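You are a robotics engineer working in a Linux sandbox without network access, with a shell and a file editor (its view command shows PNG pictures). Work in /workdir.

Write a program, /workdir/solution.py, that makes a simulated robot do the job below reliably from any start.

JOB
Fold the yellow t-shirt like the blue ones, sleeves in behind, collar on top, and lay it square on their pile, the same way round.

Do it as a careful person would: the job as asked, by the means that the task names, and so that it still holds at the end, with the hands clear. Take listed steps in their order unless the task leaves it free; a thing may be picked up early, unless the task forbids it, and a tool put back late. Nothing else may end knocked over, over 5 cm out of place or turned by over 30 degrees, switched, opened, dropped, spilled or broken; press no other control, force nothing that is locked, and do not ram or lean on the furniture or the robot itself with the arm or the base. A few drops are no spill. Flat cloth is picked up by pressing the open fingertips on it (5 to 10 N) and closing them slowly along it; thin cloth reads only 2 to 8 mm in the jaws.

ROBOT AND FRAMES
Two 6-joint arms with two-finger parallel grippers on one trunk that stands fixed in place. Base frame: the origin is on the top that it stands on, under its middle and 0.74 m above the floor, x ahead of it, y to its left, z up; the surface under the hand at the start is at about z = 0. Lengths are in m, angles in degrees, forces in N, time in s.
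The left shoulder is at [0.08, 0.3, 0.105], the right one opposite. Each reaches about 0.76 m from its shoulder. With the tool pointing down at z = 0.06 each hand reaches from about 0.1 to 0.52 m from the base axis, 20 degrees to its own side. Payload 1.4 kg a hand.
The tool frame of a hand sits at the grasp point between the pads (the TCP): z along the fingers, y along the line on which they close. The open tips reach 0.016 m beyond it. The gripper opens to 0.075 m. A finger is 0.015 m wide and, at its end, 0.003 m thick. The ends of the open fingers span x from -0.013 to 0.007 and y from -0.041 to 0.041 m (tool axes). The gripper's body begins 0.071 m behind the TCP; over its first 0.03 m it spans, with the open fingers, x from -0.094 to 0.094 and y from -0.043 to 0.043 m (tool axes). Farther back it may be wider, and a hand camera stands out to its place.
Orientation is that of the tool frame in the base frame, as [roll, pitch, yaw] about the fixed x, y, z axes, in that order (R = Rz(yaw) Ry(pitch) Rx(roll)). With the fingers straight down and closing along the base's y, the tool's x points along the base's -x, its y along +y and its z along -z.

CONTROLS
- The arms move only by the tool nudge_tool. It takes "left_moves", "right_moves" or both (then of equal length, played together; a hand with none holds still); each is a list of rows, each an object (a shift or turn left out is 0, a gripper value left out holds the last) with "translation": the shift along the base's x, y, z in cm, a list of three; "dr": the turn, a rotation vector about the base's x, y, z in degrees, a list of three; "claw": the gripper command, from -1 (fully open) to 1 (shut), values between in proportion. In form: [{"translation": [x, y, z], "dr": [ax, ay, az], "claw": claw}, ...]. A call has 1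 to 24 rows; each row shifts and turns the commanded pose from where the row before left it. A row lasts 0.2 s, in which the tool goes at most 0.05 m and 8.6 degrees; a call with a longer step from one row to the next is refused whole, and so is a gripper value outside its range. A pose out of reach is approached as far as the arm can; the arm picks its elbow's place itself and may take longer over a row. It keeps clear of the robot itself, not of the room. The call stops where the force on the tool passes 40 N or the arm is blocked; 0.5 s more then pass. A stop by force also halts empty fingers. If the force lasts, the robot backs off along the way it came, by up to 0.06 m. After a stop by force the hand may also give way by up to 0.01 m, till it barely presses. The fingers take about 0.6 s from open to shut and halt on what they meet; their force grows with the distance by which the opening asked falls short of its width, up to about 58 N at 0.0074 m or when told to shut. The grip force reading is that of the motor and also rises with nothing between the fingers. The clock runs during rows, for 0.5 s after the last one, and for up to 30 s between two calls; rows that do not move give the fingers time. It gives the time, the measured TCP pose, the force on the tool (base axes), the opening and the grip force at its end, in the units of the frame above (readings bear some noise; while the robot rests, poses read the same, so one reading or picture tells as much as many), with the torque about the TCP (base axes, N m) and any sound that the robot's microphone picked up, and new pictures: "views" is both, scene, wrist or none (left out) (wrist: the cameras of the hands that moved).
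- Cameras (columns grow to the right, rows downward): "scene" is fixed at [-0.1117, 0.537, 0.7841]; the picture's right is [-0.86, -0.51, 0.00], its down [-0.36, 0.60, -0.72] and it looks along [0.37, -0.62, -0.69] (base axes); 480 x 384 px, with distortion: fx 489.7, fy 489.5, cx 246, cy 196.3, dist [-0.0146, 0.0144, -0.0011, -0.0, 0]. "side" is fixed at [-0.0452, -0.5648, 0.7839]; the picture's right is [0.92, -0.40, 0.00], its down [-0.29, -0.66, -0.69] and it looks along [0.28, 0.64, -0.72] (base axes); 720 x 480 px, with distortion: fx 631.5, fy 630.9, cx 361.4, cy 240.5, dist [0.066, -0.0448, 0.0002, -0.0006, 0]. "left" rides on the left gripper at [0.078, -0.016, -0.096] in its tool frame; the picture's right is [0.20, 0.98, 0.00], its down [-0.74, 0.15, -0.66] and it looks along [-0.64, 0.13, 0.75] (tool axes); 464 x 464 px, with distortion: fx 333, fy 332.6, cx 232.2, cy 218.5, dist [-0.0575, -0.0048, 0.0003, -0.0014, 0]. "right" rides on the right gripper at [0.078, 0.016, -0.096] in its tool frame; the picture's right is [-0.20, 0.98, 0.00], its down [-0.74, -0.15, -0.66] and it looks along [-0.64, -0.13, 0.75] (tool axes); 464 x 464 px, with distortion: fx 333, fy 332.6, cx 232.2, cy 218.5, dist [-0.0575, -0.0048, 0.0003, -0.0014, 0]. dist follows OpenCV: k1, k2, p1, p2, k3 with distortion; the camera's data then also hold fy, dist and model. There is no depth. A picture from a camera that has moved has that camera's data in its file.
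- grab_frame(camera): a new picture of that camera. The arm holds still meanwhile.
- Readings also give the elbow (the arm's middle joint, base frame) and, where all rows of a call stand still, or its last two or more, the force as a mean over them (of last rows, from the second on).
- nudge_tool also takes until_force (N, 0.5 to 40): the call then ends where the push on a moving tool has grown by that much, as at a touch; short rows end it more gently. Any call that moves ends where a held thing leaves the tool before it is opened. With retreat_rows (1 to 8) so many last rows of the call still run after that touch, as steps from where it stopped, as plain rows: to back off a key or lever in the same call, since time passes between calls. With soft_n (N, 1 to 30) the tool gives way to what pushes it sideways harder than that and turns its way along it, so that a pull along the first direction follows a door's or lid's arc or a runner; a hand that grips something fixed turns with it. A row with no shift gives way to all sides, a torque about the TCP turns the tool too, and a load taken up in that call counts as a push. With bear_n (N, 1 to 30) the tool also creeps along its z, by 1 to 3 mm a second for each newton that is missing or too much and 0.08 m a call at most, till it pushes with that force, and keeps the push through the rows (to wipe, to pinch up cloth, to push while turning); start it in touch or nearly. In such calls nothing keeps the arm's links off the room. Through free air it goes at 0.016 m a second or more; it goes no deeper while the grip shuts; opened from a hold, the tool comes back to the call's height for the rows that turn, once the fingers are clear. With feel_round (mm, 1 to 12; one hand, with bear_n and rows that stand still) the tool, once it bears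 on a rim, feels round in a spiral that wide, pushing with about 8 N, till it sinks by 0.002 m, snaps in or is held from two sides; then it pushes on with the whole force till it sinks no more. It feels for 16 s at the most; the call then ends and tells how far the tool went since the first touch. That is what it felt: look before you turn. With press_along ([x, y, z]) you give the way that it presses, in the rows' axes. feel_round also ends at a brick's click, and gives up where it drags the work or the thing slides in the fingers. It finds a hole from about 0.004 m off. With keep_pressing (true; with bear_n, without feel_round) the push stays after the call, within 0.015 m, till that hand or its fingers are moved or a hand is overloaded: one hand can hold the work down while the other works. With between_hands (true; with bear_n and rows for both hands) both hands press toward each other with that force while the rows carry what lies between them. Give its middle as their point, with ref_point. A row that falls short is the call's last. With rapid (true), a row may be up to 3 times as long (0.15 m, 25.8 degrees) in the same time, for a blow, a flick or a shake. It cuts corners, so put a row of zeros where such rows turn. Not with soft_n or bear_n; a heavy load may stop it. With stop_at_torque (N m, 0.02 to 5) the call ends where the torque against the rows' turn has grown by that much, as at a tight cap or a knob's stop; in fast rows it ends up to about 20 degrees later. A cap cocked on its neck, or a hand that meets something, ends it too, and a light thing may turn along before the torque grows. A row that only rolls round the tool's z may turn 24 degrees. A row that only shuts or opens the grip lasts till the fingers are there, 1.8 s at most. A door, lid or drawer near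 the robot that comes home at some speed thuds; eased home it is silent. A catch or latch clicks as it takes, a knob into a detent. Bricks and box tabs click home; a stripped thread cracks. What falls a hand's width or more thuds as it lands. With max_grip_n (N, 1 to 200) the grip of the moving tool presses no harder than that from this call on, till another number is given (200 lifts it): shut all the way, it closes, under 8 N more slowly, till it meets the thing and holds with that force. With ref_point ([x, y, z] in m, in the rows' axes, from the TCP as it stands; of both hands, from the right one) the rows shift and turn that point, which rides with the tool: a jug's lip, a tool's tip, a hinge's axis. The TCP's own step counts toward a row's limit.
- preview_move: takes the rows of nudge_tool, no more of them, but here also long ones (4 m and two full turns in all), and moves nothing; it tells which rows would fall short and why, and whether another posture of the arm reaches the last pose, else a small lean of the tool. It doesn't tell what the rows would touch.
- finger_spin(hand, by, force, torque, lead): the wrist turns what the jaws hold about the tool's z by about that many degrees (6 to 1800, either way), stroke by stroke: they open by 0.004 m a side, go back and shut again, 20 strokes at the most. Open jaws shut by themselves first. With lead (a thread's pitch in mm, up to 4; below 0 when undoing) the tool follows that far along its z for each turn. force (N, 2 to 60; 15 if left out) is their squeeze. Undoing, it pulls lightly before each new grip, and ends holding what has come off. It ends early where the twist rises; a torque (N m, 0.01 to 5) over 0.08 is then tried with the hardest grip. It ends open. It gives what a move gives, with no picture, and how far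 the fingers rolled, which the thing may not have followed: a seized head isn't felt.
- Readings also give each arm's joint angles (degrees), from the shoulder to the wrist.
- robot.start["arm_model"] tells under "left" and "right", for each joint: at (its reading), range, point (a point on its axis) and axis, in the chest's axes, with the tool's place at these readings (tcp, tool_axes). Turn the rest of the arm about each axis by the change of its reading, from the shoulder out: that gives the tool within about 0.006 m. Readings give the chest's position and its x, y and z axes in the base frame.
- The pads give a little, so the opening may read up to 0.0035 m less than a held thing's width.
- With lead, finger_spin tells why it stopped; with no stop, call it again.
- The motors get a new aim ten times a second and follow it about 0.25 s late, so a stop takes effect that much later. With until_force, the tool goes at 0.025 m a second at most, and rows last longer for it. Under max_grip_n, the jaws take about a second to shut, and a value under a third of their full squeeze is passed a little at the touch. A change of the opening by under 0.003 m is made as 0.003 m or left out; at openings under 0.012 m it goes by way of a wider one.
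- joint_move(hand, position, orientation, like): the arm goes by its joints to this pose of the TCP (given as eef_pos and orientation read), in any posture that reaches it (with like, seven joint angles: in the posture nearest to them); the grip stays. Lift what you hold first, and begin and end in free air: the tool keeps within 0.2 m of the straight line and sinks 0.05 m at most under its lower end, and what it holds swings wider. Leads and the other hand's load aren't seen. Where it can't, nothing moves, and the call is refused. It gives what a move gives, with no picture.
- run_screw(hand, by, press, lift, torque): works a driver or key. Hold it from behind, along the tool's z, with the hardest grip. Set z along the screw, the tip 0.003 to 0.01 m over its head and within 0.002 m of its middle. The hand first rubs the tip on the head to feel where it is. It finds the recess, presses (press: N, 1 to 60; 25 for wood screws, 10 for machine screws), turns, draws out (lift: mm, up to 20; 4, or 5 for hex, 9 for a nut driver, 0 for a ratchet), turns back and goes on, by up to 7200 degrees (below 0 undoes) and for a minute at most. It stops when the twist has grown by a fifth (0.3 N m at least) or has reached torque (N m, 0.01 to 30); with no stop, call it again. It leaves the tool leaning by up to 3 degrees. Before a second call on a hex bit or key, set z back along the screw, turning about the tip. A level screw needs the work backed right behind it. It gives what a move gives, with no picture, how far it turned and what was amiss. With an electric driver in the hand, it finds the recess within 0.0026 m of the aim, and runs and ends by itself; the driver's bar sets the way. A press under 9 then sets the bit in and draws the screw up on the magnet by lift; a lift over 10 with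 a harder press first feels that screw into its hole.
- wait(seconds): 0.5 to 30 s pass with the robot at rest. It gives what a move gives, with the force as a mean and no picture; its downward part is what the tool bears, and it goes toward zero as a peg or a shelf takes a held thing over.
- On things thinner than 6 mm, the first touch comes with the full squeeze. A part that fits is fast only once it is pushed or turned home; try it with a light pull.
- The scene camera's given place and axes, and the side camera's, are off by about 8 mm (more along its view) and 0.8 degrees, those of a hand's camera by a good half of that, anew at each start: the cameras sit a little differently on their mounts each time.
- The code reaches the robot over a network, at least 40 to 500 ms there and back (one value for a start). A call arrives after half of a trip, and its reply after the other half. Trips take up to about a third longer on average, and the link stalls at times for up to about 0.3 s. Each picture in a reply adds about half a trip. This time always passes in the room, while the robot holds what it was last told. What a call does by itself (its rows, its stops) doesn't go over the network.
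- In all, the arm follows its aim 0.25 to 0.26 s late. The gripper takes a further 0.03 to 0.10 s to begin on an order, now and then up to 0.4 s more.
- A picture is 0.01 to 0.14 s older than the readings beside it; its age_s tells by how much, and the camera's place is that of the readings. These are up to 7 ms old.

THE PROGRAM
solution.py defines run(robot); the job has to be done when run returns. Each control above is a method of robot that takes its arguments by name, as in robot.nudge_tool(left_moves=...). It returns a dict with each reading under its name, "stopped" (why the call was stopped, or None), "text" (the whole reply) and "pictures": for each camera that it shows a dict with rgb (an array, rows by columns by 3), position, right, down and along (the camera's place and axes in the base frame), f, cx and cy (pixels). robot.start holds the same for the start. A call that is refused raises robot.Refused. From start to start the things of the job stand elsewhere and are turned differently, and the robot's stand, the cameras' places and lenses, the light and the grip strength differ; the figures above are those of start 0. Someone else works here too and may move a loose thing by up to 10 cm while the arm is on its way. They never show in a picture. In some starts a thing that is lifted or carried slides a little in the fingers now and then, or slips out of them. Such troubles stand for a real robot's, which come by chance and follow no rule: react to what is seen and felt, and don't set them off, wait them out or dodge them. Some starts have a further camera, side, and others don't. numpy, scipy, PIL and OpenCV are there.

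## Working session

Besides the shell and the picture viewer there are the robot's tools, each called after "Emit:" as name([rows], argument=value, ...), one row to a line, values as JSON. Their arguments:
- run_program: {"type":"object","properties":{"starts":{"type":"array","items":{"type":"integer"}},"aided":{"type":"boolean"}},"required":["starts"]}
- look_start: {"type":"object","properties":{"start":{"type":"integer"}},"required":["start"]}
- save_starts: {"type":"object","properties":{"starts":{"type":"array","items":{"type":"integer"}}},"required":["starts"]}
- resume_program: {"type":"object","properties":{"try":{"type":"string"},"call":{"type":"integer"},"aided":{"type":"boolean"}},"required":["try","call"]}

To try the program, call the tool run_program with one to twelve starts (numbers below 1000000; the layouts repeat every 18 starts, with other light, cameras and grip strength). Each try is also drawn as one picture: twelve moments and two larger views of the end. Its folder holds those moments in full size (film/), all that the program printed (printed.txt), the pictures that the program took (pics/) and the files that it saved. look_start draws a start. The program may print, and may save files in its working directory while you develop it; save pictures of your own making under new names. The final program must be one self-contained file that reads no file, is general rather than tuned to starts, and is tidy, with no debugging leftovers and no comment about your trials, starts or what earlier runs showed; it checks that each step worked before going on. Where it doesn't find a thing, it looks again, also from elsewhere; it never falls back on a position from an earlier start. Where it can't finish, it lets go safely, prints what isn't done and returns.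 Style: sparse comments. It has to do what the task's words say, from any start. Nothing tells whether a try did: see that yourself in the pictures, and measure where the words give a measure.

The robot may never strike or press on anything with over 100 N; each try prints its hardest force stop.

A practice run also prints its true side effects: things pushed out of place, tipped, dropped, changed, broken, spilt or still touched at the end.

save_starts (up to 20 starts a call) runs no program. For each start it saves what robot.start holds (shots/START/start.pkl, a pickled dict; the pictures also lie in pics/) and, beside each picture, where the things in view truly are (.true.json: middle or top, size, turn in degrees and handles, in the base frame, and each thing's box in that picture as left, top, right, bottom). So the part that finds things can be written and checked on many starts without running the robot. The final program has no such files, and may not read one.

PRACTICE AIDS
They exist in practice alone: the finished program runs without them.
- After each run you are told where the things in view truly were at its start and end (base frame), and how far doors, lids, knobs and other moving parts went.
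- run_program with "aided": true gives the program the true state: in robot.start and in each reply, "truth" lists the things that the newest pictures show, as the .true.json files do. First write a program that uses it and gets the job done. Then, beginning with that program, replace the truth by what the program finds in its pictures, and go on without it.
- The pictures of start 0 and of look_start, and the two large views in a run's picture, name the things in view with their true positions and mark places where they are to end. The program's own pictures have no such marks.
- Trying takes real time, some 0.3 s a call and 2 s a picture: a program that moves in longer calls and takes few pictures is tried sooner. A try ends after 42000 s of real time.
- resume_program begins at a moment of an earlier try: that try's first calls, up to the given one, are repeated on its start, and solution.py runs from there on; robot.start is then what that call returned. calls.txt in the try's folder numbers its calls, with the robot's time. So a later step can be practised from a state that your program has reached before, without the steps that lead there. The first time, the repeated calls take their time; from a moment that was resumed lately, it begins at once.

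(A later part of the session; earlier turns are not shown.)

```bash
cd /workdir; cat src/d_rig.py; cat dev/x3.py; cat mk2.sh
```

```text
# The robot. Postures are kept as true joint angles; the calibrated errors are taken off when commanding.

OPEN, SHUT = -1., 1.
BITE = .018
VARIANT = dict(pinned=1, sweep=1, two=0)


class Grasp:
    """A pinch at the cloth's edge, with one finger outside it and one on it."""

    def __init__(self, edge, inward):
        self.edge, self.inward, self.held = edge, inward, edge + BITE * inward


def rows_between(Q):
    """Shifts and turns of both hands from each posture to the next."""
    poses = [forward(h, Q[:, 6 * i:6 * i + 6]) for i, h in enumerate(HANDS)]
    return (np.array([np.diff(p, axis=0) for p, _, _ in poses]),
            np.array([Rot.from_matrix(R[1:] @ R[:-1].transpose(0, 2, 1)).as_rotvec(degrees=True) for _, R, _ in poses]))


def moves(Q, claws):
    return {h + '_moves': [dict(translation=(100 * d).tolist(), dr=w.tolist(), claw=float(np.clip(c, -1, 1)))
                           for d, w, c in zip(*rows)] for h, *rows in zip(HANDS, *rows_between(Q), np.transpose(claws))}


class Rig:
    def __init__(self, robot):
        self.robot, self.reply = robot, robot.start
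        self.errors = {h: np.zeros(15) for h in HANDS}
        self.claws = np.full(2, OPEN)
        self.pile, self.adrift = None, False
        self.sync()
        self.lookouts = [self.overhead_postures(h) for h in HANDS]

    def offsets(self):
        return np.concatenate([JOINT_DOUBT * self.errors[h][:6] for h in HANDS])

    def readings(self):
        return np.concatenate([np.delete(self.reply[h + '_joint angles'], 2) for h in HANDS])

    def sync(self):
        self.commanded = self.readings()

    def posture(self):
        return self.commanded + self.offsets()

    def shift(self, h):
        return .004 * self.errors[h][6:9]

    def fingertips(self):
        return {h: p + self.shift(h) for h, p in zip(HANDS, tips(self.readings() + self.offsets()))}

    def ground(self, p, spread=0.):
        """Height of what lies within `spread` of the places p, with a soft edge."""
        if self.pile is None:
            return 0 * p[..., 0]
        d = p[..., :2] - self.pile.middle
        outside = np.maximum(abs(d @ across(self.pile.way)) - .088, abs(d @ self.pile.way) - .098)
        return Pile.HEIGHT * np.clip((spread - outside) / (.003 + .7 * spread), 0, 1)

    def solve(self, keys, margin=MARGIN):
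        keys = {h: [np.r_[k[:3] - self.shift(h), k[3:]] for k in ks] for h, ks in keys.items()}
        return solve(keys, self.ground, margin)

    def reachable(self, Q):
        Q = np.vstack([self.commanded, Q - self.offsets()])
        Q = Q[np.unique(np.linspace(0, len(Q) - 1, 25).round().astype(int))]
        try:
            return 'short' not in self.robot.preview_move(**moves(Q, [self.claws] * 24))['text']
        except self.robot.Refused:
            return True

    def play(self, steps, views='none'):
        """Runs steps of (posture, claws, metres a row, least rows). False if the robot stopped on the way."""
        Q, claws = [self.commanded], [self.claws]
        for goal, grip, pace, count in steps:
            while True:
                part = np.linspace(Q[-1], goal - self.offsets(), count + 1)
                shifts, turns = rows_between(part)
                if dist(shifts, 0).max() <= pace and dist(turns, 0).max() <= 8.5:
                    break
                count += 1
            Q += list(part[1:])
            claws += list(np.linspace(claws[-1], claws[-1] if grip is None else grip, count + 1)[1:])
        for first in range(0, len(Q) - 1, 24):
            last = min(first + 24, len(Q) - 1)
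            self.reply = self.robot.nudge_tool(views=views if last == len(Q) - 1 else 'none',
                                               **moves(np.array(Q[first:last + 1]), claws[first + 1:last + 1]))
            self.commanded, self.claws = Q[last], claws[last]
            if self.reply['stopped'] or 'out of reach' in self.reply['text']:
                self.sync()
                self.adrift = True
                return False
        return True

    def route(self, goal, claws=None, margin=MARGIN):
        return [(q, claws, .049, 1) for q in transit(self.posture(), goal, self.ground, margin)]

    def let_go(self):
        """Opens both hands and lifts them clear."""
        self.play([(self.posture(), [OPEN, OPEN], .02, 1)])
        for _ in range(2):
            q = self.posture()
            keys = {h: np.array([key(at(p, max(p[2], .12)))]) for h, p in zip(HANDS, tips(q))}
            if self.play([(refine(q[None], keys, self.ground, .02, (q, None))[0][0], None, .025, 1)]):
                break

    def reset(self):
        """After a stop the commanded pose is in doubt, so it is set anew."""
        for i, h in enumerate(HANDS):
            q = self.commanded[6 * i:6 * i + 6]
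            p, R, _ = forward(h, q)
            try:
                self.reply = self.robot.joint_move(hand=h, position=p.tolist(), like=np.insert(q, 2, 0).tolist(),
                                                   orientation=Rot.from_matrix(R).as_euler('xyz', True).tolist())
            except self.robot.Refused:
                continue
        self.adrift = False

    def handle(self, grasps, path, pace=.04, pause=None):
        """Pinches the cloth, takes it along the path and lets go. Tells whether every hand kept its hold."""
        start, end, opening = (.006, BITE, .032) if VARIANT['pinned'] else (.01, .01, .04)
        keys = {}
        for h, g in grasps.items():
            z, (last, inward) = self.ground(g.held), path[-1][h]
            a, b, out = g.edge + start * g.inward, g.edge + end * g.inward, at(-inward)
            away = last + out * (.04 if VARIANT['sweep'] else .005) + UP * (.002 if VARIANT['sweep'] else .02)
            keys[h] = [key(at(a, z + .09), g.inward), key(at(a, z + .028), g.inward, True),
                       key(at(a, z - .006), g.inward, True), key(at(b, z - .011), g.inward, True),
                       key(at(b, z + .022), g.inward), *(key(*stop[h]) for stop in path[:-1]), key(last, inward, True),
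                       key(last + .004 * out, inward, True), key(away, inward, True),
                       key(away + .02 * out + .09 * UP, inward)]
        ready, shut = ([c if h in grasps else OPEN for h in HANDS] for c in (1 - opening / .0375, SHUT))
        for margin in (MARGIN, .022, .034):
            Q, cost = self.solve(keys, margin)
            approach = self.route(Q[0], ready, margin)
            if self.reachable(np.vstack([[step[0] for step in approach], Q[1:]])):
                break
        log('handle', {h: (g.edge, np.degrees(angle(g.inward)).round().item()) for h, g in grasps.items()}, 'margin', margin, 'cost %.0f clear %.3f' % (cost, clearance(Q)),
            'miss', np.max([dist(tips(Q)[:, HANDS.index(h)] + self.shift(h), np.array(k)[:, :3]) for h, k in keys.items()], 0))
        held = (self.play(approach + [(Q[1], None, .04, 1)])
                and self.play([(Q[2], None, .015, 1), (Q[3], shut, .01, 5), (Q[3] + .07 * (Q[4] - Q[3]), None, .01, 2),
                               (Q[4], None, .02, 1)], views='wrist')
                and all(self.reply[h + '_opening'] > .0008 for h in grasps))
        if not held:
            log('MISSED')
            self.let_go()
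            return None
        steps = [(q, None, pace, 5 if i == pause else 1) for i, q in enumerate(Q[5:-4])]
        steps += [(Q[-4], None, .02, 2), (Q[-3], ready, .01, 3), (Q[-2], None, .014, 1), (Q[-1], None, .04, 1)]
        if self.play(steps):
            return True
        log('LOST')
        done = dist(tips(Q[5:-3]), tips(self.posture())).sum(-1).argmin()
        self.claws = np.where([self.reply[h + '_opening'] < .015 for h in HANDS], shut, OPEN)
        if not self.play(steps[done + 1:]):
            self.let_go()
        return False

    def view(self, name):
        if name not in self.reply['pictures']:
            self.reply = self.robot.grab_frame(camera=name)
        view = View(name, self.reply)
        view.eye, view.axes = view.corrected(np.zeros(6), self.errors.get(name))
        return view

    def overhead_postures(self, h):
        """Postures in which the hand's camera looks down from high up, with that camera's place and axes."""
        Q = np.array([(a, b, c, 80, d, e) for a, (b, c), d, e in product(
            range(-50, 61, 10), ((-38, 86), (-26, 82), (-12, 76), (3, 66)), range(42, 139, 8), (-108, -75, 75, 108))])
        view = View(h, self.robot.start)
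        p0, R0, _ = forward(h, view.joints)
        p, R, joints = forward(h, Q)
        eyes, axes = p + R @ ((view.eye - p0) @ R0), view.axes @ R0 @ R.transpose(0, 2, 1)
        body = balls(p, R, joints)
        good = (eyes[:, 2] > .44) & (axes[:, 2, 2] < -.8) & (gaps_to_body(body).min(-1) > .03)
        return Q[good], eyes[good], axes[good], body[good], view

    def best_lookout(self, points, earlier):
        """The pair of overhead postures that adds most to what has been seen of the points."""
        ranked, now = [], self.posture().reshape(2, 6)
        counts = sum(sample(v.overhead()[1], points) for v in earlier) + np.zeros(len(points))
        for (Q, eyes, axes, body, view), q in zip(self.lookouts, now):
            d = at(points) - eyes[:, None]
            X = d @ axes.transpose(0, 2, 1)
            uv = (X[..., :2] / X[..., 2:].clip(.05) * view.lens[0] + view.lens[2:]).astype(int).clip(0, 463)
            free = np.pad(cv2.erode(view.open, np.ones((21, 21), np.uint8))[10:-10, 10:-10], 10)
            shown = free[uv[..., 1], uv[..., 0]] * (-unit(d)[..., 2])
            effort = abs(Q - q).max(-1) / 5000 + sum(hinge(.1 - dist(eyes, v.eye)) for v in earlier)
            top = np.argsort(effort - (shown / (1 + counts)).mean(-1))[:90]
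            ranked.append((Q[top], shown[top], body[top], effort[top]))
        (Qa, a, body_a, effort_a), (Qb, b, body_b, effort_b) = ranked
        worth = (1 - np.exp(-1.5 * (counts + a[:, None] + b))).mean(-1) - effort_a[:, None] - effort_b
        worth -= gaps_between(body_a[:, None], body_b).min(-1) < .05
        i, j = np.unravel_index(worth.argmax(), worth.shape)
        return np.r_[Qa[i], Qb[j]]

    def look(self, region, earlier=()):
        """Two pictures from above that show as much as they can of the region."""
        stride = max(1, int(np.sqrt(region.sum() / 500)))
        points = GRID[::stride, ::stride][region[::stride, ::stride]]
        for _ in range(3):
            if self.play(self.route(self.best_lookout(points, earlier), [OPEN, OPEN]), views='wrist'):
                break
        views = [self.view(h) for h in HANDS]
        if self.adrift:
            self.reset()
        return views

    def survey(self):
        """Calibrates the arms and cameras, and finds the table and the pile."""
        views = [View(name, self.robot.start) for name in self.robot.start['pictures']]
        region = (dist(GRID, (.25, 0)) < .45) & (GRID[..., 0] > .06) & (GRID[..., 0] < .62)
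        above = self.look(region)
        above += self.look(region, above)
        for y, jaws in ((.17, (1, .3)), (.2, (-.7, 1))):
            Q, _ = self.solve({h: [key((.27, y * s, .2), (jaws[0], jaws[1] * s), lean=(0, .35 * s, -1))]
                               for h, s in SIDE.items()})
            self.play(self.route(Q[0]), views='wrist')
            views += [self.view(h) for h in HANDS]
        self.errors = calibrate(views + above)
        self.table, self.clutter = table_top(views + above), clutter(views + above)
        for _ in range(4):
            pile = Pile(above, self.table)
            if pile.whole:
                self.pile = pile
                return above
            above += self.look(morph(pile.mask, cv2.MORPH_DILATE, .12) if pile.mask.any() else self.table, above)
        raise Unfinished('the pile of blue t-shirts was not found')


MOST_MOVES = 12
VARIANT.update(pinned=START // 18 % 2, sweep=START // 36 % 2, two=START // 72 % 2)


def note(job, views, shape):
    job.count = getattr(job, 'count', -1) + 1
    t = true_shirt(job.rig)
    log('NOTE', job.count, 'views', len(views), 'hidden', shape.hidden.sum(), 'cpu %.0f' % time.process_time(), t and (t['lies_open'], t['top_z']))
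    dump('step%d' % job.count, job.rig, views, anchors=job.anchors, released=job.released, centre=shape.middle, clutter=np.packbits(job.rig.clutter))


def run(robot):
    job = Job(Spy(robot))
    try:
        job.work()
    except Unfinished as why:
        print(why)
    except Exception:
        import traceback
        log(traceback.format_exc())
        print(traceback.format_exc()[-300:])
#!/bin/sh
cd /workdir; if [ $# -gt 0 ]; then cat src/[a-y]*.py dev/devlog.py "$@" > solution.py; else cat src/*.py > solution.py; fi; python3 -m py_compile solution.py
```

```bash
cd /workdir; cat src/a_kin.py src/b_plan.py
```

```text
"""Spreads the yellow t-shirt, folds it and lays it on the pile of blue ones."""
from itertools import combinations, product

import cv2
import numpy as np
from scipy import ndimage
from scipy.optimize import least_squares, minimize
from scipy.spatial.transform import Rotation as Rot

HANDS = ('left', 'right')
SIDE = {'left': 1, 'right': -1}
UP = np.array([0, 0, 1.])


class Unfinished(Exception):
    pass


def unit(v):
    v = np.asarray(v, float)
    return v / (np.linalg.norm(v, axis=-1, keepdims=True) + 1e-12)


def dist(a, b):
    return np.linalg.norm(np.asarray(a) - b, axis=-1)


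def dot(a, b):
    return (a * b).sum(-1)


def heading(a):
    return np.stack([np.cos(a), np.sin(a)], -1)


def angle(v):
    return np.arctan2(v[..., 1], v[..., 0])


def across(v):
    return np.stack([-v[..., 1], v[..., 0]], -1)


def wrap(a, period=2 * np.pi):
    return (a + period / 2) % period - period / 2


def at(p, z=0.):
    p = np.asarray(p, float)
    return np.stack(np.broadcast_arrays(p[..., 0], p[..., 1], z), -1)


# Arm geometry. Joint angles are in degrees, without the fixed third reading.

LOW = np.array([-148, -88, 24, -88, 2, -118.])
HIGH = np.array([173, 118, 175, 88, 178, 118.])
UPPER_ARM, FOREARM, CRANK, WRIST = .264, .245, .06, .074
HAND = np.array([.044, 0, .1663])
TIP = np.array([-.003, 0, .016])
HAND_BALLS = np.array([[-.005, 0, -.002], [-.012, 0, -.045], [-.074, .026, -.076], [-.074, -.026, -.076],
                       [-.015, 0, -.088], [-.045, 0, -.13], [.04, 0, -.105], [.08, 0, -.11]])
RADII = np.array([.02, .03, .021, .021, .04, .033, .018, .023, .028, .05, .06, .05, .05, .06] + [.046] * 3 + [.06] * 3)
BULK = np.array([.021, .021, .04, .03, .018, .025, .025, .04, .04])
POLE = np.array([[-.01, 0, .03, .068], [-.012, 0, .086, .048]] + [[-.022 * i, 0, .1 + .05 * i, .034] for i in range(1, 10)])


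def foot(h):
    return np.array([.06, .3 * SIDE[h], .105])


def forward(h, q):
    """TCP position, tool axes, and the shoulder, elbow, two wrist centres and wrist bracket."""
    s = SIDE[h]
    q = np.radians(q)[..., None]
    out = at(heading(-s * q[..., 0, 0]))
    left = np.cross(UP, out)

    def link(a):
        return np.sin(a) * out + np.cos(a) * UP

    shoulder = foot(h) + .02 * out
    elbow = shoulder + UPPER_ARM * link(q[..., 1, :])
    a = q[..., 1, :] + q[..., 2, :]
    wrist = elbow + FOREARM * link(a) + CRANK * link(a - np.pi / 2)
    a = a + q[..., 3, :]
    palm = wrist + WRIST * link(a)
    b, c = s * (q[..., 4, :] - np.pi / 2), -s * q[..., 5, :]
    z, x = np.cos(b) * link(a) + np.sin(b) * left, link(a + np.pi / 2)
    x = np.cos(c) * x + np.sin(c) * np.cross(z, x)
    R = np.stack([x, np.cross(z, x), z], -1)
    bracket = palm + .02 * link(a) + .078 * link(a - np.pi / 2)
    return palm + R @ HAND, R, np.stack([shoulder, elbow, wrist, palm, bracket], -2)


def inverse(h, p, R):
    """Joint angles for a TCP pose; out of reach, the elbow comes out straight."""
    s, z = SIDE[h], R[..., 2]
    w = p - R @ HAND - foot(h)
    out = at(heading(angle(w)))
    b = np.arcsin(np.clip(dot(z, np.cross(UP, out)), -1, 1))
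    a = (np.arctan2(dot(z, out), z[..., 2]) + 1.2) % (2 * np.pi) - 1.2
    r, t = dot(w, out) - .02 - WRIST * np.sin(a), w[..., 2] - WRIST * np.cos(a)
    fore = np.hypot(FOREARM, CRANK)
    k = np.arccos(np.clip((r * r + t * t - UPPER_ARM ** 2 - fore ** 2) / (2 * UPPER_ARM * fore), -1, 1))
    q1 = np.arctan2(r, t) - np.arctan2(fore * np.sin(k), UPPER_ARM + fore * np.cos(k))
    q2 = k + np.arctan2(CRANK, FOREARM)
    x = np.cos(a)[..., None] * out - np.sin(a)[..., None] * UP
    c = np.arctan2(dot(R[..., 0], np.cross(z, x)), dot(R[..., 0], x))
    return np.degrees(np.stack([-s * angle(w), q1, q2, a - q1 - q2, s * b + np.pi / 2, -s * c], -1))


def slack(q):
    return np.minimum(q - LOW, HIGH - q)


def balls(p, R, joints):
    shoulder, elbow, wrist, palm, bracket = np.moveaxis(joints, -2, 0)
    arm = [bracket, palm, wrist] + [wrist + (elbow - wrist) * t for t in (.25, .5, .75)]
    arm += [elbow + (shoulder - elbow) * t for t in (0, .28, .56, .82, 1)] + [shoulder - .06 * UP]
    return np.concatenate([p[..., None, :] + HAND_BALLS @ np.swapaxes(R, -1, -2), np.stack(arm, -2)], -2)


def gaps_between(a, b):
    return (dist(a[..., :, None, :], b[..., None, :, :]) - RADII[:, None] - RADII).min(-1)


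def gaps_to_body(a):
    pole = (dist(a[..., :14, None, :], POLE[:, :3]) - RADII[:14, None] - POLE[:, 3]).min(-1)
    own = (dist(a[..., :9, None, :], a[..., None, 15:, :]) - RADII[:9, None] - RADII[15:]).min(-1)
    return np.concatenate([pole, own], -1)


# Motion planning. A move is a list of key poses for both hands, solved together in joint space.

PARKED = np.array([-25, -35, 100, 60, 90, 0.])
MARGIN = .012


def key(tip=None, jaws=None, firm=False, floor=-1., rest=None, give=1e3, lean=None, turn=None):
    """Fingertip place, closing direction and finger direction wanted of a hand, with their weights."""
    placed = tip is not None
    weights = np.array([1e3, 50, 4, 2.] if firm else [200, 2, 2, 1.]) * placed
    if jaws is None:
        weights[2] = 0
    elif turn:
        weights[2] = turn
    if lean is not None:
        weights[3] *= 4
    return np.r_[tip if placed else UP, (1, 0) if jaws is None else unit(jaws), -UP if lean is None else unit(lean),
                 weights, floor, PARKED if rest is None else rest, 1 / give]


def idle():
    return key(floor=.14, give=25)


def hinge(x):
    return np.maximum(x, 0)


def aim_errors(q, R, k):
    y = R[..., 1]
    return np.concatenate([k[..., 9:10] * y[..., 2:], k[..., 10:11] * dot(y[..., :2], across(k[..., 3:5]))[..., None],
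                           k[..., 11:12] * (R[..., 2] - k[..., 5:8]), hinge(8 - slack(q))], -1)


def arm_errors(h, q, k, ground, margin):
    p, R, joints = forward(h, q)
    tip, b = p + R @ TIP, balls(p, R, joints)
    low = ground(b[..., 2:11, :2], BULK) + BULK + .012 - b[..., 2:11, 2]
    errors = [k[..., 8:9] * (tip - k[..., :3]), aim_errors(q, R, k), 200 * hinge(k[..., 12:13] - tip[..., 2:]),
              (q - k[..., 13:19]) * k[..., 19:], 300 * hinge(margin - gaps_to_body(b)), 300 * hinge(low)]
    return np.concatenate(errors, -1), b


def refine(Q, keys, ground, margin, ends=(None, None)):
    """Levenberg-Marquardt on all key poses at once. Q is keys by 12 joint angles."""
    n = len(Q)
    steps = np.diff(np.eye(n + 2), axis=0)[(ends[0] is None):n + 1 - (ends[1] is None)] / 35
    pads = [np.zeros(12) if e is None else e for e in ends]

    def errors(Q):
        (e1, b1), (e2, b2) = (arm_errors(h, Q[..., 6 * i:6 * i + 6], keys[h], ground, margin)
                              for i, h in enumerate(HANDS))
        return np.concatenate([e1, e2, 300 * hinge(margin - gaps_between(b1, b2))], -1)

    def jerks(Q):
        return steps @ np.vstack([pads[0], Q, pads[1]])

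    def total(Q):
        return (errors(Q) ** 2).sum() + (jerks(Q) ** 2).sum()

    smooth = np.kron(steps[:, 1:-1].T @ steps[:, 1:-1], np.eye(12))
    cost, damping = total(Q), .01
    for _ in range(25):
        e = errors(Q + np.vstack([np.zeros(12), .02 * np.eye(12)])[:, None])
        J = (e[1:] - e[0]).transpose(1, 0, 2) / .02
        H = smooth.copy()
        for i in range(n):
            H[12 * i:12 * i + 12, 12 * i:12 * i + 12] += J[i] @ J[i].T
        slope = (np.einsum('nij,nj->ni', J, e[0]) + steps[:, 1:-1].T @ jerks(Q)).ravel()
        for _ in range(7):
            trial = Q - np.linalg.solve(H + damping * np.eye(12 * n), slope).reshape(n, 12)
            gain = cost - total(trial)
            if gain > 0:
                Q, cost, damping = trial, cost - gain, damping / 4
                break
            damping *= 5
        if gain < .002 * cost and damping < .01 or gain <= 0:
            break
    return Q, cost


def tool_axes(jaws, tilt, lean=0., towards=None):
    """Fingers down and closing along the azimuth `jaws`, tilted about that line, then leant towards a heading."""
    y = at(heading(jaws))
    z = np.sin(tilt)[..., None] * np.cross(y, UP) - np.cos(tilt)[..., None] * UP
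    R = np.stack([np.cross(y, z), np.broadcast_to(y, z.shape), z], -1)
    return R if towards is None else Rot.from_rotvec(lean[:, None] * np.cross(towards, UP)).as_matrix() @ R


def guesses(h, keys):
    """Rough joint paths for one hand, one for each way round of the jaws, the better first."""
    turn, tilt, lean = np.radians(list(product(range(-90, 91, 30), range(-50, 81, 10), range(0, 81, 16)))).T
    found = []
    for flip in (0, np.pi):
        path, total = [], 0
        for k in keys:
            if not k[8]:
                path.append(k[13:19])
                continue
            out = unit(at(k[:2] - foot(h)[:2]))
            R = tool_axes((angle(k[3:5]) if k[10] else angle(out) + np.pi / 2) + flip + turn, tilt, lean, out)
            q = inverse(h, k[:3] - R @ TIP, R)
            cost = (aim_errors(q, R, k) ** 2).sum(-1) + (((q - path[-1]) / 35) ** 2).sum(-1) if path else \
                (aim_errors(q, R, k) ** 2).sum(-1) + turn ** 2
            path.append(q[cost.argmin()])
            total += cost.min()
        found.append((total, np.clip(path, LOW, HIGH)))
    found.sort(key=lambda f: f[0])
    return [path for total, path in found if total < found[0][0] + 25]


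def solve(keys, ground, margin):
    n = len(next(iter(keys.values())))
    starts = [guesses(h, keys[h]) if h in keys else [np.tile(PARKED, (n, 1))] for h in HANDS]
    keys = {h: np.array(keys.get(h, [idle()] * n)) for h in HANDS}
    return min((refine(np.hstack(pair), keys, ground, margin) for pair in product(*starts)), key=lambda r: r[1])


def tips(Q):
    poses = [forward(h, Q[..., 6 * i:6 * i + 6]) for i, h in enumerate(HANDS)]
    return np.stack([p + R @ TIP for p, R, _ in poses], -2)


def clearance(Q):
    a, b = (balls(*forward(h, Q[..., 6 * i:6 * i + 6])) for i, h in enumerate(HANDS))
    limits = slack(Q.reshape(-1, 6)).min()
    return min(gaps_between(a, b).min(), gaps_to_body(a).min(), gaps_to_body(b).min(), limits / 200)


def transit(start, end, ground, margin):
    """A clear joint path between two postures in free air."""
    n = int(abs(end - start).max() / 18) + 2
    t = np.linspace(0, 1, n + 2)[1:-1, None]
    heights = np.minimum(tips(start)[:, 2], tips(end)[:, 2])
    keys = {h: np.array([key(floor=min(z, .14))] * n) for h, z in zip(HANDS, heights)}
    best = None
    for detour in (0, .7):
        bulge = detour * np.sin(np.pi * t)
        Q = (start + (end - start) * t) * (1 - bulge) + np.tile(PARKED, 2) * bulge
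        Q, cost = refine(Q, keys, ground, margin + .01, (start, end))
        if best is None or cost < best[1]:
            best = Q, cost
        if clearance(Q) > margin:
            break
    return np.vstack([best[0], end])


def reach_table():
    """How awkward a level pinch is, by distance from the arm's foot and by the jaws' angle to that line."""
    r, jaws, tilt = np.meshgrid(np.arange(0, 1, .01), np.radians(np.arange(0, 181, 10)),
                                np.radians(np.arange(-28, 37, 4)), indexing='ij')
    cost = 99.
    for turn, flip in product((0, -.3, .3, -.6, .6), (0, np.pi)):
        R = tool_axes(jaws + turn + flip, tilt)
        q = inverse('left', at(foot('left')[:2] + r[..., None] * (1, 0)) - R @ TIP, R)
        awkward = (tilt / .65) ** 2 + 4 * turn ** 2 + hinge(8 - slack(q).min(-1)) / 2
        awkward[:26] += (hinge(MARGIN - gaps_to_body(balls(*forward('left', q[:26]))).min(-1)) / .006) ** 2
        cost = np.minimum(cost, awkward.min(-1))
    r = r[..., 0]
    return cost + (hinge(.2 - r) / .06) ** 2 + (hinge(r - .57) / .025) ** 2


REACH = reach_table()


def reach_cost(h, p, jaws=None):
    out = p - foot(h)[:2]
    turn = 90 + 0 * p[..., 0] if jaws is None else np.degrees(angle(jaws) - angle(out)) % 180
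    cost = REACH[np.round(dist(out, 0) * 100).astype(int).clip(0, 99), np.round(turn / 10).astype(int)]
    return cost + (hinge(.13 - dist(p, 0)) / .015) ** 2 + (hinge(.08 - p[..., 0]) / .025) ** 2


def crossing_cost(left, right):
    """Grows as the arms, reaching for these two places, come in each other's way."""
    def gap(p, a, b):
        return dist(p, a + (b - a) * np.clip(dot(p - a, b - a) / dot(b - a, b - a), 0, 1)[..., None])

    a, b = foot('left')[:2], foot('right')[:2]
    apart = np.minimum(gap(left, b, right), gap(right, a, left))
    crossed = (angle(left - a) < angle(right - a)) & (angle(right - b) > angle(left - b))
    return (hinge(.16 - apart) / .025) ** 2 + 50 * crossed


def holding_cost(hands, places, jaws):
    """Cost of holding one or two places with these hands."""
    cost = sum(reach_cost(*part) for part in zip(hands, places, jaws))
    return cost + (crossing_cost(*(places[hands.index(h)] for h in HANDS)) if len(hands) == 2 else 0)


def choices(count):
    return [HANDS, HANDS[::-1]] if count == 2 else [(h,) for h in HANDS]


def easiest(*stations):
    """Least cost of taking the same hands through stations of (places, jaws)."""
    return np.minimum(*(sum(holding_cost(hands, *s) for s in stations) for hands in choices(len(stations[0][0]))))


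def wrist_turn(h, start, jaws, end, turn):
    """Cost of the wrist's roll for turning the jaws on the way between two places, and the way round to go."""
    bearings = [angle(p - foot(h)[:2]) for p in (start, end)]
    swing = wrap(bearings[1] - bearings[0])
    first, roll = wrap(angle(jaws) - bearings[0] + np.pi / 2, np.pi), wrap(turn - swing)
    ways = np.array([(np.maximum(abs(first + a), abs(first + a + roll + b)), roll + b + swing)
                     for a, b in product((-np.pi, 0, np.pi), (0, -2 * np.pi, 2 * np.pi))])
    most, turn = np.take_along_axis(ways, ways[:, :1].argmin(0)[None], 0)[0]
    return (hinge(most - 1.8) / .1) ** 2, turn
```

```bash
cd /workdir; cat src/c_cam.py src/e_shirt.py
```

```text
# Cameras. Every picture is mapped onto one grid on the table: rows run along x, columns along y.

CELL = .002
ORIGIN = np.array([-.1, -.62])
GRID = ORIGIN + CELL * np.stack(np.mgrid[:430, :620], -1)
PAST_FINGERS = np.array([(0, 0), (464, 0), (464, 322), (337, 172), (299, 176), (286, 336), (235, 336), (215, 364),
                         (130, 360), (165, 148), (127, 135), (0, 243)])
OPEN_FINGERS = np.array(list(product([-.005], (-.04, .04), (.005, -.035))))
JOINT_DOUBT = np.array([.4, .5, .5, 2.2, 2.2, 2.4])


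def cells(p):
    return (np.asarray(p)[..., :2] - ORIGIN) / CELL


def sample(field, p, order=0):
    return ndimage.map_coordinates(np.asarray(field, np.float32), np.moveaxis(cells(p), -1, 0), order=order,
                                   mode='nearest')


def fill(*polygons):
    mask = np.zeros(GRID.shape[:2], np.uint8)
    for polygon in polygons:
        cv2.fillPoly(mask, [np.round(cells(polygon)[:, ::-1] * 8).astype(np.int32)], 1, shift=3)
    return mask > 0


def morph(mask, op, radius):
    disc = cv2.getStructuringElement(cv2.MORPH_ELLIPSE, (2 * round(radius / CELL) + 1,) * 2)
    return cv2.morphologyEx(mask.astype(np.uint8), op, disc) > 0


def depth_in(mask):
    """Distance to the mask's edge, positive inside."""
    inside, outside = (cv2.distanceTransform(m.astype(np.uint8), cv2.DIST_L2, 5) for m in (mask, ~mask))
    return np.clip((inside - outside) * CELL, -1, 1)


def largest(mask):
    n, labels, stats, _ = cv2.connectedComponentsWithStats(mask.astype(np.uint8))
    return labels == 1 + stats[1:, 4].argmax() if n > 1 else mask


def blur(a, sigma, weight=None):
    if weight is None:
        return cv2.GaussianBlur(a.astype(np.float32), (0, 0), sigma)
    return blur(a * weight, sigma) / (blur(weight, sigma) + 1e-4)


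class View:
    def __init__(self, name, reply):
        picture = reply['pictures'][name]
        self.name, self.rgb = name, np.ascontiguousarray(picture['rgb'])
        self.lens = picture['f'], picture.get('fy', picture['f']), picture['cx'], picture['cy']
        self.distortion = picture.get('dist', np.zeros(5))
        u, _, v = np.linalg.svd([picture[k] for k in ('right', 'down', 'along')])
        self.read = self.eye, self.axes = np.array(picture['position'], float), u @ v
        self.open = np.ones(self.rgb.shape[:2], np.uint8)
        if name in HANDS:
            self.joints = np.delete(reply[name + '_joint angles'], 2)
            outline = (PAST_FINGERS - (232, 0)) * (SIDE[name], 1) + (232, 0)
            self.open = cv2.fillPoly(0 * self.open, [outline], 1)
        rows, columns = np.indices(self.open.shape)[:, ::4, ::4]
        sight = unit(at(np.stack([columns, rows], -1) - self.lens[2:], self.lens[0])) @ self.axes
        for h in HANDS:
            p, R, joints = forward(h, np.delete(reply[h + '_joint angles'], 2))
            first = 20 * (h == name)
            body = np.vstack([p + OPEN_FINGERS @ R.T, balls(p, R, joints)])[first:] - self.eye
            radii = np.r_[[.03] * 4, RADII.clip(.035, .05)][first:]
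            hidden = (hinge(sight @ body.T) ** 2 > dot(body, body) - radii ** 2).any(-1)
            self.open &= cv2.resize(1 - hidden.astype(np.uint8), self.open.shape[::-1])

    def corrected(self, own, arm=None):
        """Camera place and axes, given the errors of this view and of its arm in standard deviations."""
        eye, axes = self.read
        if self.name not in HANDS:
            return eye + .006 * own[:3], axes @ Rot.from_rotvec(.009 * own[3:]).as_matrix()
        p0, R0, _ = forward(self.name, self.joints)
        p, R, _ = forward(self.name, self.joints + JOINT_DOUBT * arm[:6] + .15 * own)
        mount = Rot.from_rotvec(.005 * arm[12:]).as_matrix()
        return p + .004 * arm[6:9] + R @ ((eye - p0) @ R0 + .003 * arm[9:12]), axes @ R0 @ mount @ R.T

    def pixels(self, P):
        X = (P - self.eye) @ self.axes.T
        x, y = np.moveaxis(X[..., :2] / np.maximum(X[..., 2:], 1e-3), -1, 0).clip(-1.5, 1.5)
        (k1, k2, p1, p2, k3), (fx, fy, cx, cy), r = self.distortion, self.lens, x * x + y * y
        g = 1 + r * (k1 + r * (k2 + r * k3))
        return (fx * (x * g + 2 * p1 * x * y + p2 * (r + 2 * x * x)) + cx,
                fy * (y * g + p1 * (r + 2 * y * y) + 2 * p2 * x * y) + cy)

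    def warp(self, image, P):
        u, v = self.pixels(P)
        return cv2.remap(image, u.astype(np.float32), v.astype(np.float32), cv2.INTER_LINEAR)

    def overhead(self, z=0.):
        """The picture laid on the grid at height z, and where it shows the grid."""
        P = at(GRID, z)
        seen = (self.warp(self.open * 255, P) > 250) & (dist(P, self.eye) < 3 * self.eye[2])
        return self.warp(self.rgb, P), seen & ((P - self.eye) @ self.axes[2] > .05)

    def rays(self, p):
        X = (at(p) - self.eye) @ self.axes.T
        return X / X[:, 2:]


def grain(view):
    """The table's grain as this view shows it, with even contrast."""
    image, seen = view.overhead()
    r, g, b = np.moveaxis(image.astype(np.float32) + 4, -1, 0)
    wood = morph((r > 1.03 * g) & (g > 1.05 * b) & (b > .42 * g) & (g > 30), cv2.MORPH_CLOSE, .002)
    wood = morph(wood & seen, cv2.MORPH_ERODE, .004)
    shade = np.log(g + b)
    lines = (blur(shade, .9, wood) - blur(shade, 5, wood)) * wood
    return lines / np.sqrt(blur(lines ** 2, 18, wood) + 1e-5), wood


def landmarks(view):
    lines, wood = grain(view)
    sift = cv2.SIFT_create(2500, contrastThreshold=.03, edgeThreshold=25)
    points, looks = sift.detectAndCompute(np.clip(128 + 50 * lines, 0, 255).astype(np.uint8),
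                                          morph(wood, cv2.MORPH_ERODE, .004).astype(np.uint8))
    data = np.array([(*k.pt[::-1], np.radians(k.angle), np.log(k.size)) for k in points]).reshape(-1, 4)
    return ORIGIN + CELL * data[:, :2], looks, data[:, 2], data[:, 3]


def pair_up(a, b):
    if min(len(a[0]), len(b[0])) < 15:
        return None
    unlike = (a[1] ** 2).sum(1)[:, None] + (b[1] ** 2).sum(1) - 2 * a[1] @ b[1].T
    for axis in range(2):
        unlike[abs(a[0][:, axis, None] - b[0][:, axis]) > .11] = np.inf
    j = unlike.argmin(1)
    i = np.nonzero((unlike.argmin(0)[j] == np.arange(len(j))) & (unlike.min(1) < 300 ** 2)
                   & (abs(wrap(a[2] - b[2][j])) < .45) & (abs(a[3] - b[3][j]) < .4))[0]
    if len(i) < 15:
        return None
    _, agree = cv2.findHomography(a[0][i], b[0][j[i]], cv2.RANSAC, .004, maxIters=4000)
    if agree is None or agree.sum() < max(14, .15 * len(i)):
        return None
    i = i[agree.ravel() > 0]
    i = i[np.linspace(0, len(i) - 1, min(len(i), 40)).astype(int)]
    return a[0][i], b[0][j[i]]


def calibrate(views):
    """Bundle adjustment on the table's grain. Returns each arm's errors and moves the views to their true places."""
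    marks = [landmarks(v) for v in views]
    links = []
    for i, j in combinations(np.argsort([v.eye[2] for v in views]), 2):
        pair = pair_up(marks[i], marks[j])
        if pair is not None:
            links.append((np.full(len(pair[0]), i), np.full(len(pair[0]), j), views[i].rays(pair[0]),
                          views[j].rays(pair[1])))
    x = np.zeros(30 + 6 * len(views))

    def poses(x):
        arms = dict(zip(HANDS, x[:30].reshape(2, 15)))
        return [v.corrected(own, arms.get(v.name)) for v, own in zip(views, x[30:].reshape(-1, 6))]

    def misfit(flat):
        eyes, axes = flat[:, :3], flat[:, 3:].reshape(-1, 3, 3)
        d = np.einsum('ni,nij->nj', near_rays, axes[near])
        X = np.einsum('nij,nj->ni', axes[far], eyes[near] - d * eyes[near, 2:] / d[:, 2:] - eyes[far])
        return X[:, :2] / X[:, 2:] - far_rays[:, :2]

    def errors(x):
        return misfit(np.array([np.r_[eye, axes.ravel()] for eye, axes in poses(x)]))

    if links:
        near, far, near_rays, far_rays = map(np.concatenate, zip(*links))
        for i, spread in enumerate((.05, .02, .01, .005, .003, .003, .003)):
            e = errors(x)
            if i in (0, 2):
                J = np.stack([errors(x + d) - e for d in .01 * np.eye(len(x))], -1).reshape(-1, len(x)) / .01
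            w = np.repeat(1 / (spread ** 2 + (e ** 2).sum(1) / 2), 2)
            x = x - np.linalg.solve((J.T * w) @ J + np.eye(len(x)), (J.T * w) @ e.ravel() + x)
    for v, (eye, axes) in zip(views, poses(x)):
        v.eye, v.axes = eye, axes
    return dict(zip(HANDS, x[:30].reshape(2, 15)))


def table_top(views):
    """The convex region in which pairs of views agree on the grain."""
    grains = [grain(v) for v in views]
    agree = np.zeros(GRID.shape[:2], bool)
    for (u, (a, wa)), (v, (b, wb)) in combinations(zip(views, grains), 2):
        if dist(u.eye, v.eye) > .15:
            both = wa & wb
            likeness = blur(a * b * both, 6) / np.sqrt(blur(a * a * both, 6) * blur(b * b * both, 6) + 1e-3)
            agree |= morph((likeness > .62) & both, cv2.MORPH_OPEN, .016)
    agree = largest(morph(agree, cv2.MORPH_DILATE, .02)) & agree
    points = np.vstack([GRID[agree], [(-.05, .36), (-.05, -.36), (.12, .36), (.12, -.36), (.45, 0)]])
    hull = fill(cv2.convexHull(points.astype(np.float32))[:, 0])
    return depth_in(hull) > .022


def colours(view, z):
    """Yellowness and blueness against the table's colour, log brightness, and where they hold."""
    image, seen = view.overhead(z)
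    r, g, b = np.moveaxis(np.log(blur(image, .6) + 4), -1, 0)
    wood = seen & (r - b > .4) & (g > 3.6) & (g - b - .8 * (r - g) < .6) & (dist(GRID, (.28, 0)) < .38)
    red, warm = (np.median((r - g)[wood]), np.median((g - b)[wood])) if wood.any() else (.3, .45)
    yellow = g - b - warm - .8 * (r - g - red) - 2.5 * hinge(red - .2 - (r - g))
    return yellow * (g > 2.9), (b - r) * (g > 3.1), g, seen, r - g - red


def clutter(views):
    """Where things lie that are neither table nor t-shirt."""
    maps = [colours(v, .015) for v in views]
    odd = sum((abs(m[4]) > .17) & (m[0] < .2) & (m[1] < 0) & m[3] for m in maps)
    return morph(morph((odd > .7 * sum(m[3] for m in maps)) & (odd > 1), cv2.MORPH_CLOSE, .008), cv2.MORPH_OPEN, .018)


class Pile:
    """The blue pile: middle, direction of the collar, and size across and along that."""
    HEIGHT = .04

    def __init__(self, views, table):
        maps = [colours(v, .03) for v in views]
        seen = sum(m[3] for m in maps)
        votes = sum((m[1] > .03) & m[3] for m in maps)
        self.mask = largest(morph((votes > .7 * seen) & morph(table, cv2.MORPH_DILATE, .05), cv2.MORPH_OPEN, .01))
        self.whole = self.mask.sum() * CELL ** 2 > .022 and seen[morph(self.mask, cv2.MORPH_DILATE, .012)].min() > 0
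        if not self.mask.any():
            return
        points = GRID[self.mask]
        turns = heading(np.radians(np.arange(0, 90, .5)))
        spans = [np.percentile(points @ t.T, (1.5, 98.5), axis=0) for t in (turns, across(turns))]
        best = (np.diff(spans[0], axis=0) * np.diff(spans[1], axis=0)).argmin()
        axes = np.array([turns[best], across(turns[best])])
        self.middle = np.array([s[:, best].mean() for s in spans]) @ axes
        tops = [colours(v, self.HEIGHT) for v in views]
        seams = sum(abs(blur(m[2], .8) - blur(m[2], 2.5)) * m[3] for m in tops) / (sum(m[3] for m in tops) + .01)
        inner = depth_in(self.mask) > .014

        def collar(d):
            patch = inner & (dist(GRID, self.middle + .075 * d) < .05)
            return seams[patch].mean() if patch.any() else 0

        self.way = max(np.vstack([axes, -axes]), key=collar)
        self.size = np.array([np.ptp(np.percentile(points @ d, (1.5, 98.5))) / .95
                              for d in (across(self.way), self.way)])


# The t-shirt. Its own coordinates run across from the middle and up from the hem.

HALF = np.array([(.143, 0), (.143, .215), (.185, .205), (.228, .285), (.125, .348), (.048, .383), (0, .372)])
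OUTLINE = np.vstack([HALF, HALF[-2::-1] * (-1, 1)])
BODY = np.delete(OUTLINE, [2, 3, 9, 10], 0)
CENTRE = np.array([0, .19])
HEM_CORNER, CUFF, PRINT = HALF[0], HALF[3], np.array([0, .232])
POINTS = {(name, s): (HALF[i] * (s, 1), unit(inward) * (s, 1)) for s in (1, -1) for name, i, inward in (
    ('hem', 0, (-1, 1)), ('cuff', 3, (-7, -2)), ('shoulder', 4, (-1, -2)), ('neck', 5, (0, -1)))}
SHEET = np.array([.33, 0])


def along(polygon, step):
    ends = np.vstack([polygon, polygon[:1]])
    run = np.r_[0, np.cumsum(dist(ends[1:], ends[:-1]))]
    return np.stack([np.interp(np.arange(0, run[-1], step), run, c) for c in ends.T], -1)


def rim(mask):
    contours = cv2.findContours(mask.astype(np.uint8), cv2.RETR_EXTERNAL, cv2.CHAIN_APPROX_NONE)[0]
    return ORIGIN + CELL * max(contours, key=len)[:, 0, ::-1]


def lookup(field, p):
    i = ((p - ORIGIN) / CELL + .5).astype(np.int32)
    return field[i[..., 0].clip(0, field.shape[0] - 1), i[..., 1].clip(0, field.shape[1] - 1)]


def rotated(p, a):
    c, s = np.cos(a), np.sin(a)
    return np.stack([c * p[..., 0] - s * p[..., 1], s * p[..., 0] + c * p[..., 1]], -1)


IN_SHIRT, IN_BODY = (depth_in(fill(polygon - CENTRE + SHEET)) for polygon in (OUTLINE, BODY))
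STITCHES = np.vstack([along(OUTLINE, .03), OUTLINE]) - CENTRE
BULKS = GRID[::20, ::20][IN_SHIRT[::20, ::20] > 0] - SHEET
SURE = np.where(lookup(IN_BODY, STITCHES + SHEET) > -.015, 1, .5)


def cover(p, normal, offset):
    """How far inside the cloth from the other side of a fold a point of the t-shirt lies."""
    p = p - CENTRE
    return lookup(IN_SHIRT, p - 2 * (p @ normal - offset) * normal + SHEET)


def exposure(p, normal, offset):
    return .02 if abs((p - CENTRE) @ normal - offset) < .03 else -cover(p, normal, offset)


class Shape:
    """What the cameras show of the t-shirt from above."""

    def __init__(self, rig, views, height=None):
        maps = [colours(v, height or rig.ground(GRID) + .005) for v in views]
        self.seen = sum(m[3] for m in maps)
        yellow = np.min([np.where(m[3], np.maximum(m[0], m[2] < 3.1), 9) for m in maps], 0)
        votes = sum((m[0] > .24) & m[3] for m in maps)
        mask = (yellow > .24) & (votes > 0) & morph(rig.table, cv2.MORPH_DILATE, .1)
        mask = largest(morph(morph(mask, cv2.MORPH_OPEN, .002), cv2.MORPH_CLOSE, .004))
        self.mask = ndimage.binary_fill_holes(mask)
        self.points, self.depth = GRID[self.mask], depth_in(self.mask)
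        self.area = len(self.points) * CELL ** 2
        red = np.max([m[4] * m[3] * (m[2] > 2.8) for m in maps], 0) > .5
        self.print = GRID[morph(red & (self.depth > .002), cv2.MORPH_OPEN, .002)]
        self.hidden = (self.seen == 0) & (self.depth > -.01)
        self.printed = len(self.print) > 25
        if self.area:
            self.rim, self.middle = rim(self.mask), self.points.mean(0)

    def tip(self, near, out, within=.04):
        """The point of the rim near a place that stands out farthest in a direction."""
        return self.rim[((self.rim - near) @ out - 2 * hinge(dist(self.rim, near) - within)).argmax()]

    def grasp(self, edge, bias=0.):
        return Grasp(edge, unit(unit(self.points[dist(self.points, edge) < .05].mean(0) - edge) + bias))

    def bluntness(self):
        return sample(blur(self.mask, 10), self.rim)


class Lie:
    """The t-shirt's outline, shrunk by wrinkles and with at most one fold, fitted to a shape."""

    def __init__(self, shape, anchors=()):
        self.shape, rng = shape, np.random.default_rng(0)
        self.edge = shape.rim[np.linspace(0, len(shape.rim) - 1, 56).astype(int)]
        self.anchors = list(anchors) + ([(PRINT, shape.print.mean(0))] if shape.printed else [])
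        turns = np.radians(range(0, 360, 12))
        X = np.array([(0, 0, a, b, d, .97, .97) for a, b, d in product(turns, turns, (0, .03, .06, .09, .12, .16))]
                     + [(0, 0, a, 0, .3, s, s) for a in turns for s in (.88, .97)])
        seeds = []
        for x in X[np.argsort(self.misfit(X, .03))[:600]]:
            if all(abs(wrap(x[2] - x[3] - s[2] + s[3])) > .4 or abs(x[4] - s[4]) > .05 for s in seeds):
                seeds.append(x)
        X = np.array(seeds[:24])
        for spread in .88 ** np.arange(28):
            trials = X[:, None] + spread * rng.normal(size=(len(X), 60, 7)) * (.012, .012, .12, .15, .018, .025, .025)
            trials[:, 0] = X
            cost = self.misfit(trials, .015 + .015 * spread)
            X = trials[np.arange(len(X)), cost.argmin(1)][np.argsort(cost.min(1))[:max(4, int(34 * spread))]]
        self.error = self.misfit(X[0], .015)
        self.origin, self.turn, self.normal, self.offset, self.size = (a[0] for a in self.unpack(X[0]))
        self.flap = ((BULKS * self.size) @ self.normal > self.offset).mean()

    def unpack(self, X):
        X = X[..., None, :]
        normal, offset, turn, size = heading(X[..., 3]), X[..., 4], X[..., 2] - X[..., 3], X[..., 5:]
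        beyond = dot(BULKS, normal) - offset
        alone = 1 - .5 * (lookup(IN_SHIRT, BULKS - 2 * beyond[..., None] * normal + SHEET) > 0)
        middle = ((BULKS - 2 * hinge(beyond)[..., None] * normal) * alone[..., None]).sum(-2) / alone.sum(-1)[..., None]
        return self.shape.middle + X[..., :2] - rotated(middle[..., None, :], turn), turn, normal, offset, size

    def misfit(self, X, scale):
        origin, turn, normal, offset, size = self.unpack(X)

        def laid(p):
            p = p * size
            return origin + rotated(p - 2 * hinge(dot(p, normal) - offset)[..., None] * normal, turn)

        def loss(e):
            return np.log1p((e / scale) ** 2).mean(-1)

        p = rotated(self.edge - origin, -turn)
        room = offset - dot(p, normal)
        both = p / size + SHEET, (p + 2 * room[..., None] * normal) / size + SHEET
        shirt, body = (np.minimum(room, np.maximum(*(lookup(f, q) for q in both))) for f in (IN_SHIRT, IN_BODY))
        total = loss(np.maximum(hinge(-shirt) + .5 * hinge(shirt), body)) + loss(.11 * (size[..., 0, :] - 1))
        total += loss(hinge(-lookup(self.shape.depth, laid(STITCHES))) * SURE)
        if self.anchors:
            own, places = np.moveaxis(self.anchors, 1, 0)
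            total += .15 * np.minimum(*(loss(hinge(dist(laid(own * (s, 1) - CENTRE), places) - .03)) for s in (1, -1)))
        return scale * np.sqrt(total)

    def place(self, p):
        p = (p - CENTRE) * self.size
        return self.origin + rotated(p - 2 * hinge(p @ self.normal - self.offset)[..., None] * self.normal, self.turn)

    def exposure(self, p):
        return exposure(p, self.normal, self.offset)

    def face(self):
        """1 if the main part lies front up, -1 if front down, 0 if that can't be told."""
        beyond = (PRINT - CENTRE) @ self.normal - self.offset
        if abs(beyond) < .03 or not self.shape.printed and cover(PRINT, self.normal, self.offset) > -.015:
            return 0
        return (1 if self.shape.printed else -1) * (1 if beyond < 0 else -1)

    def grasp(self, name):
        """A grasp at a named point and the point of the t-shirt that it holds, or None if that isn't free."""
        own, inward = POINTS[name]
        place = self.place(own)
        out = unit(place - self.place(own + .01 * inward))
        edge = self.shape.tip(place, out)
        if dist(edge, place) > .05 or self.exposure(own + .015 * inward) < .01:
            return None
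        return self.shape.grasp(edge), own + inward * (BITE + np.clip(.7 * (place - edge) @ out, 0, .02))
```

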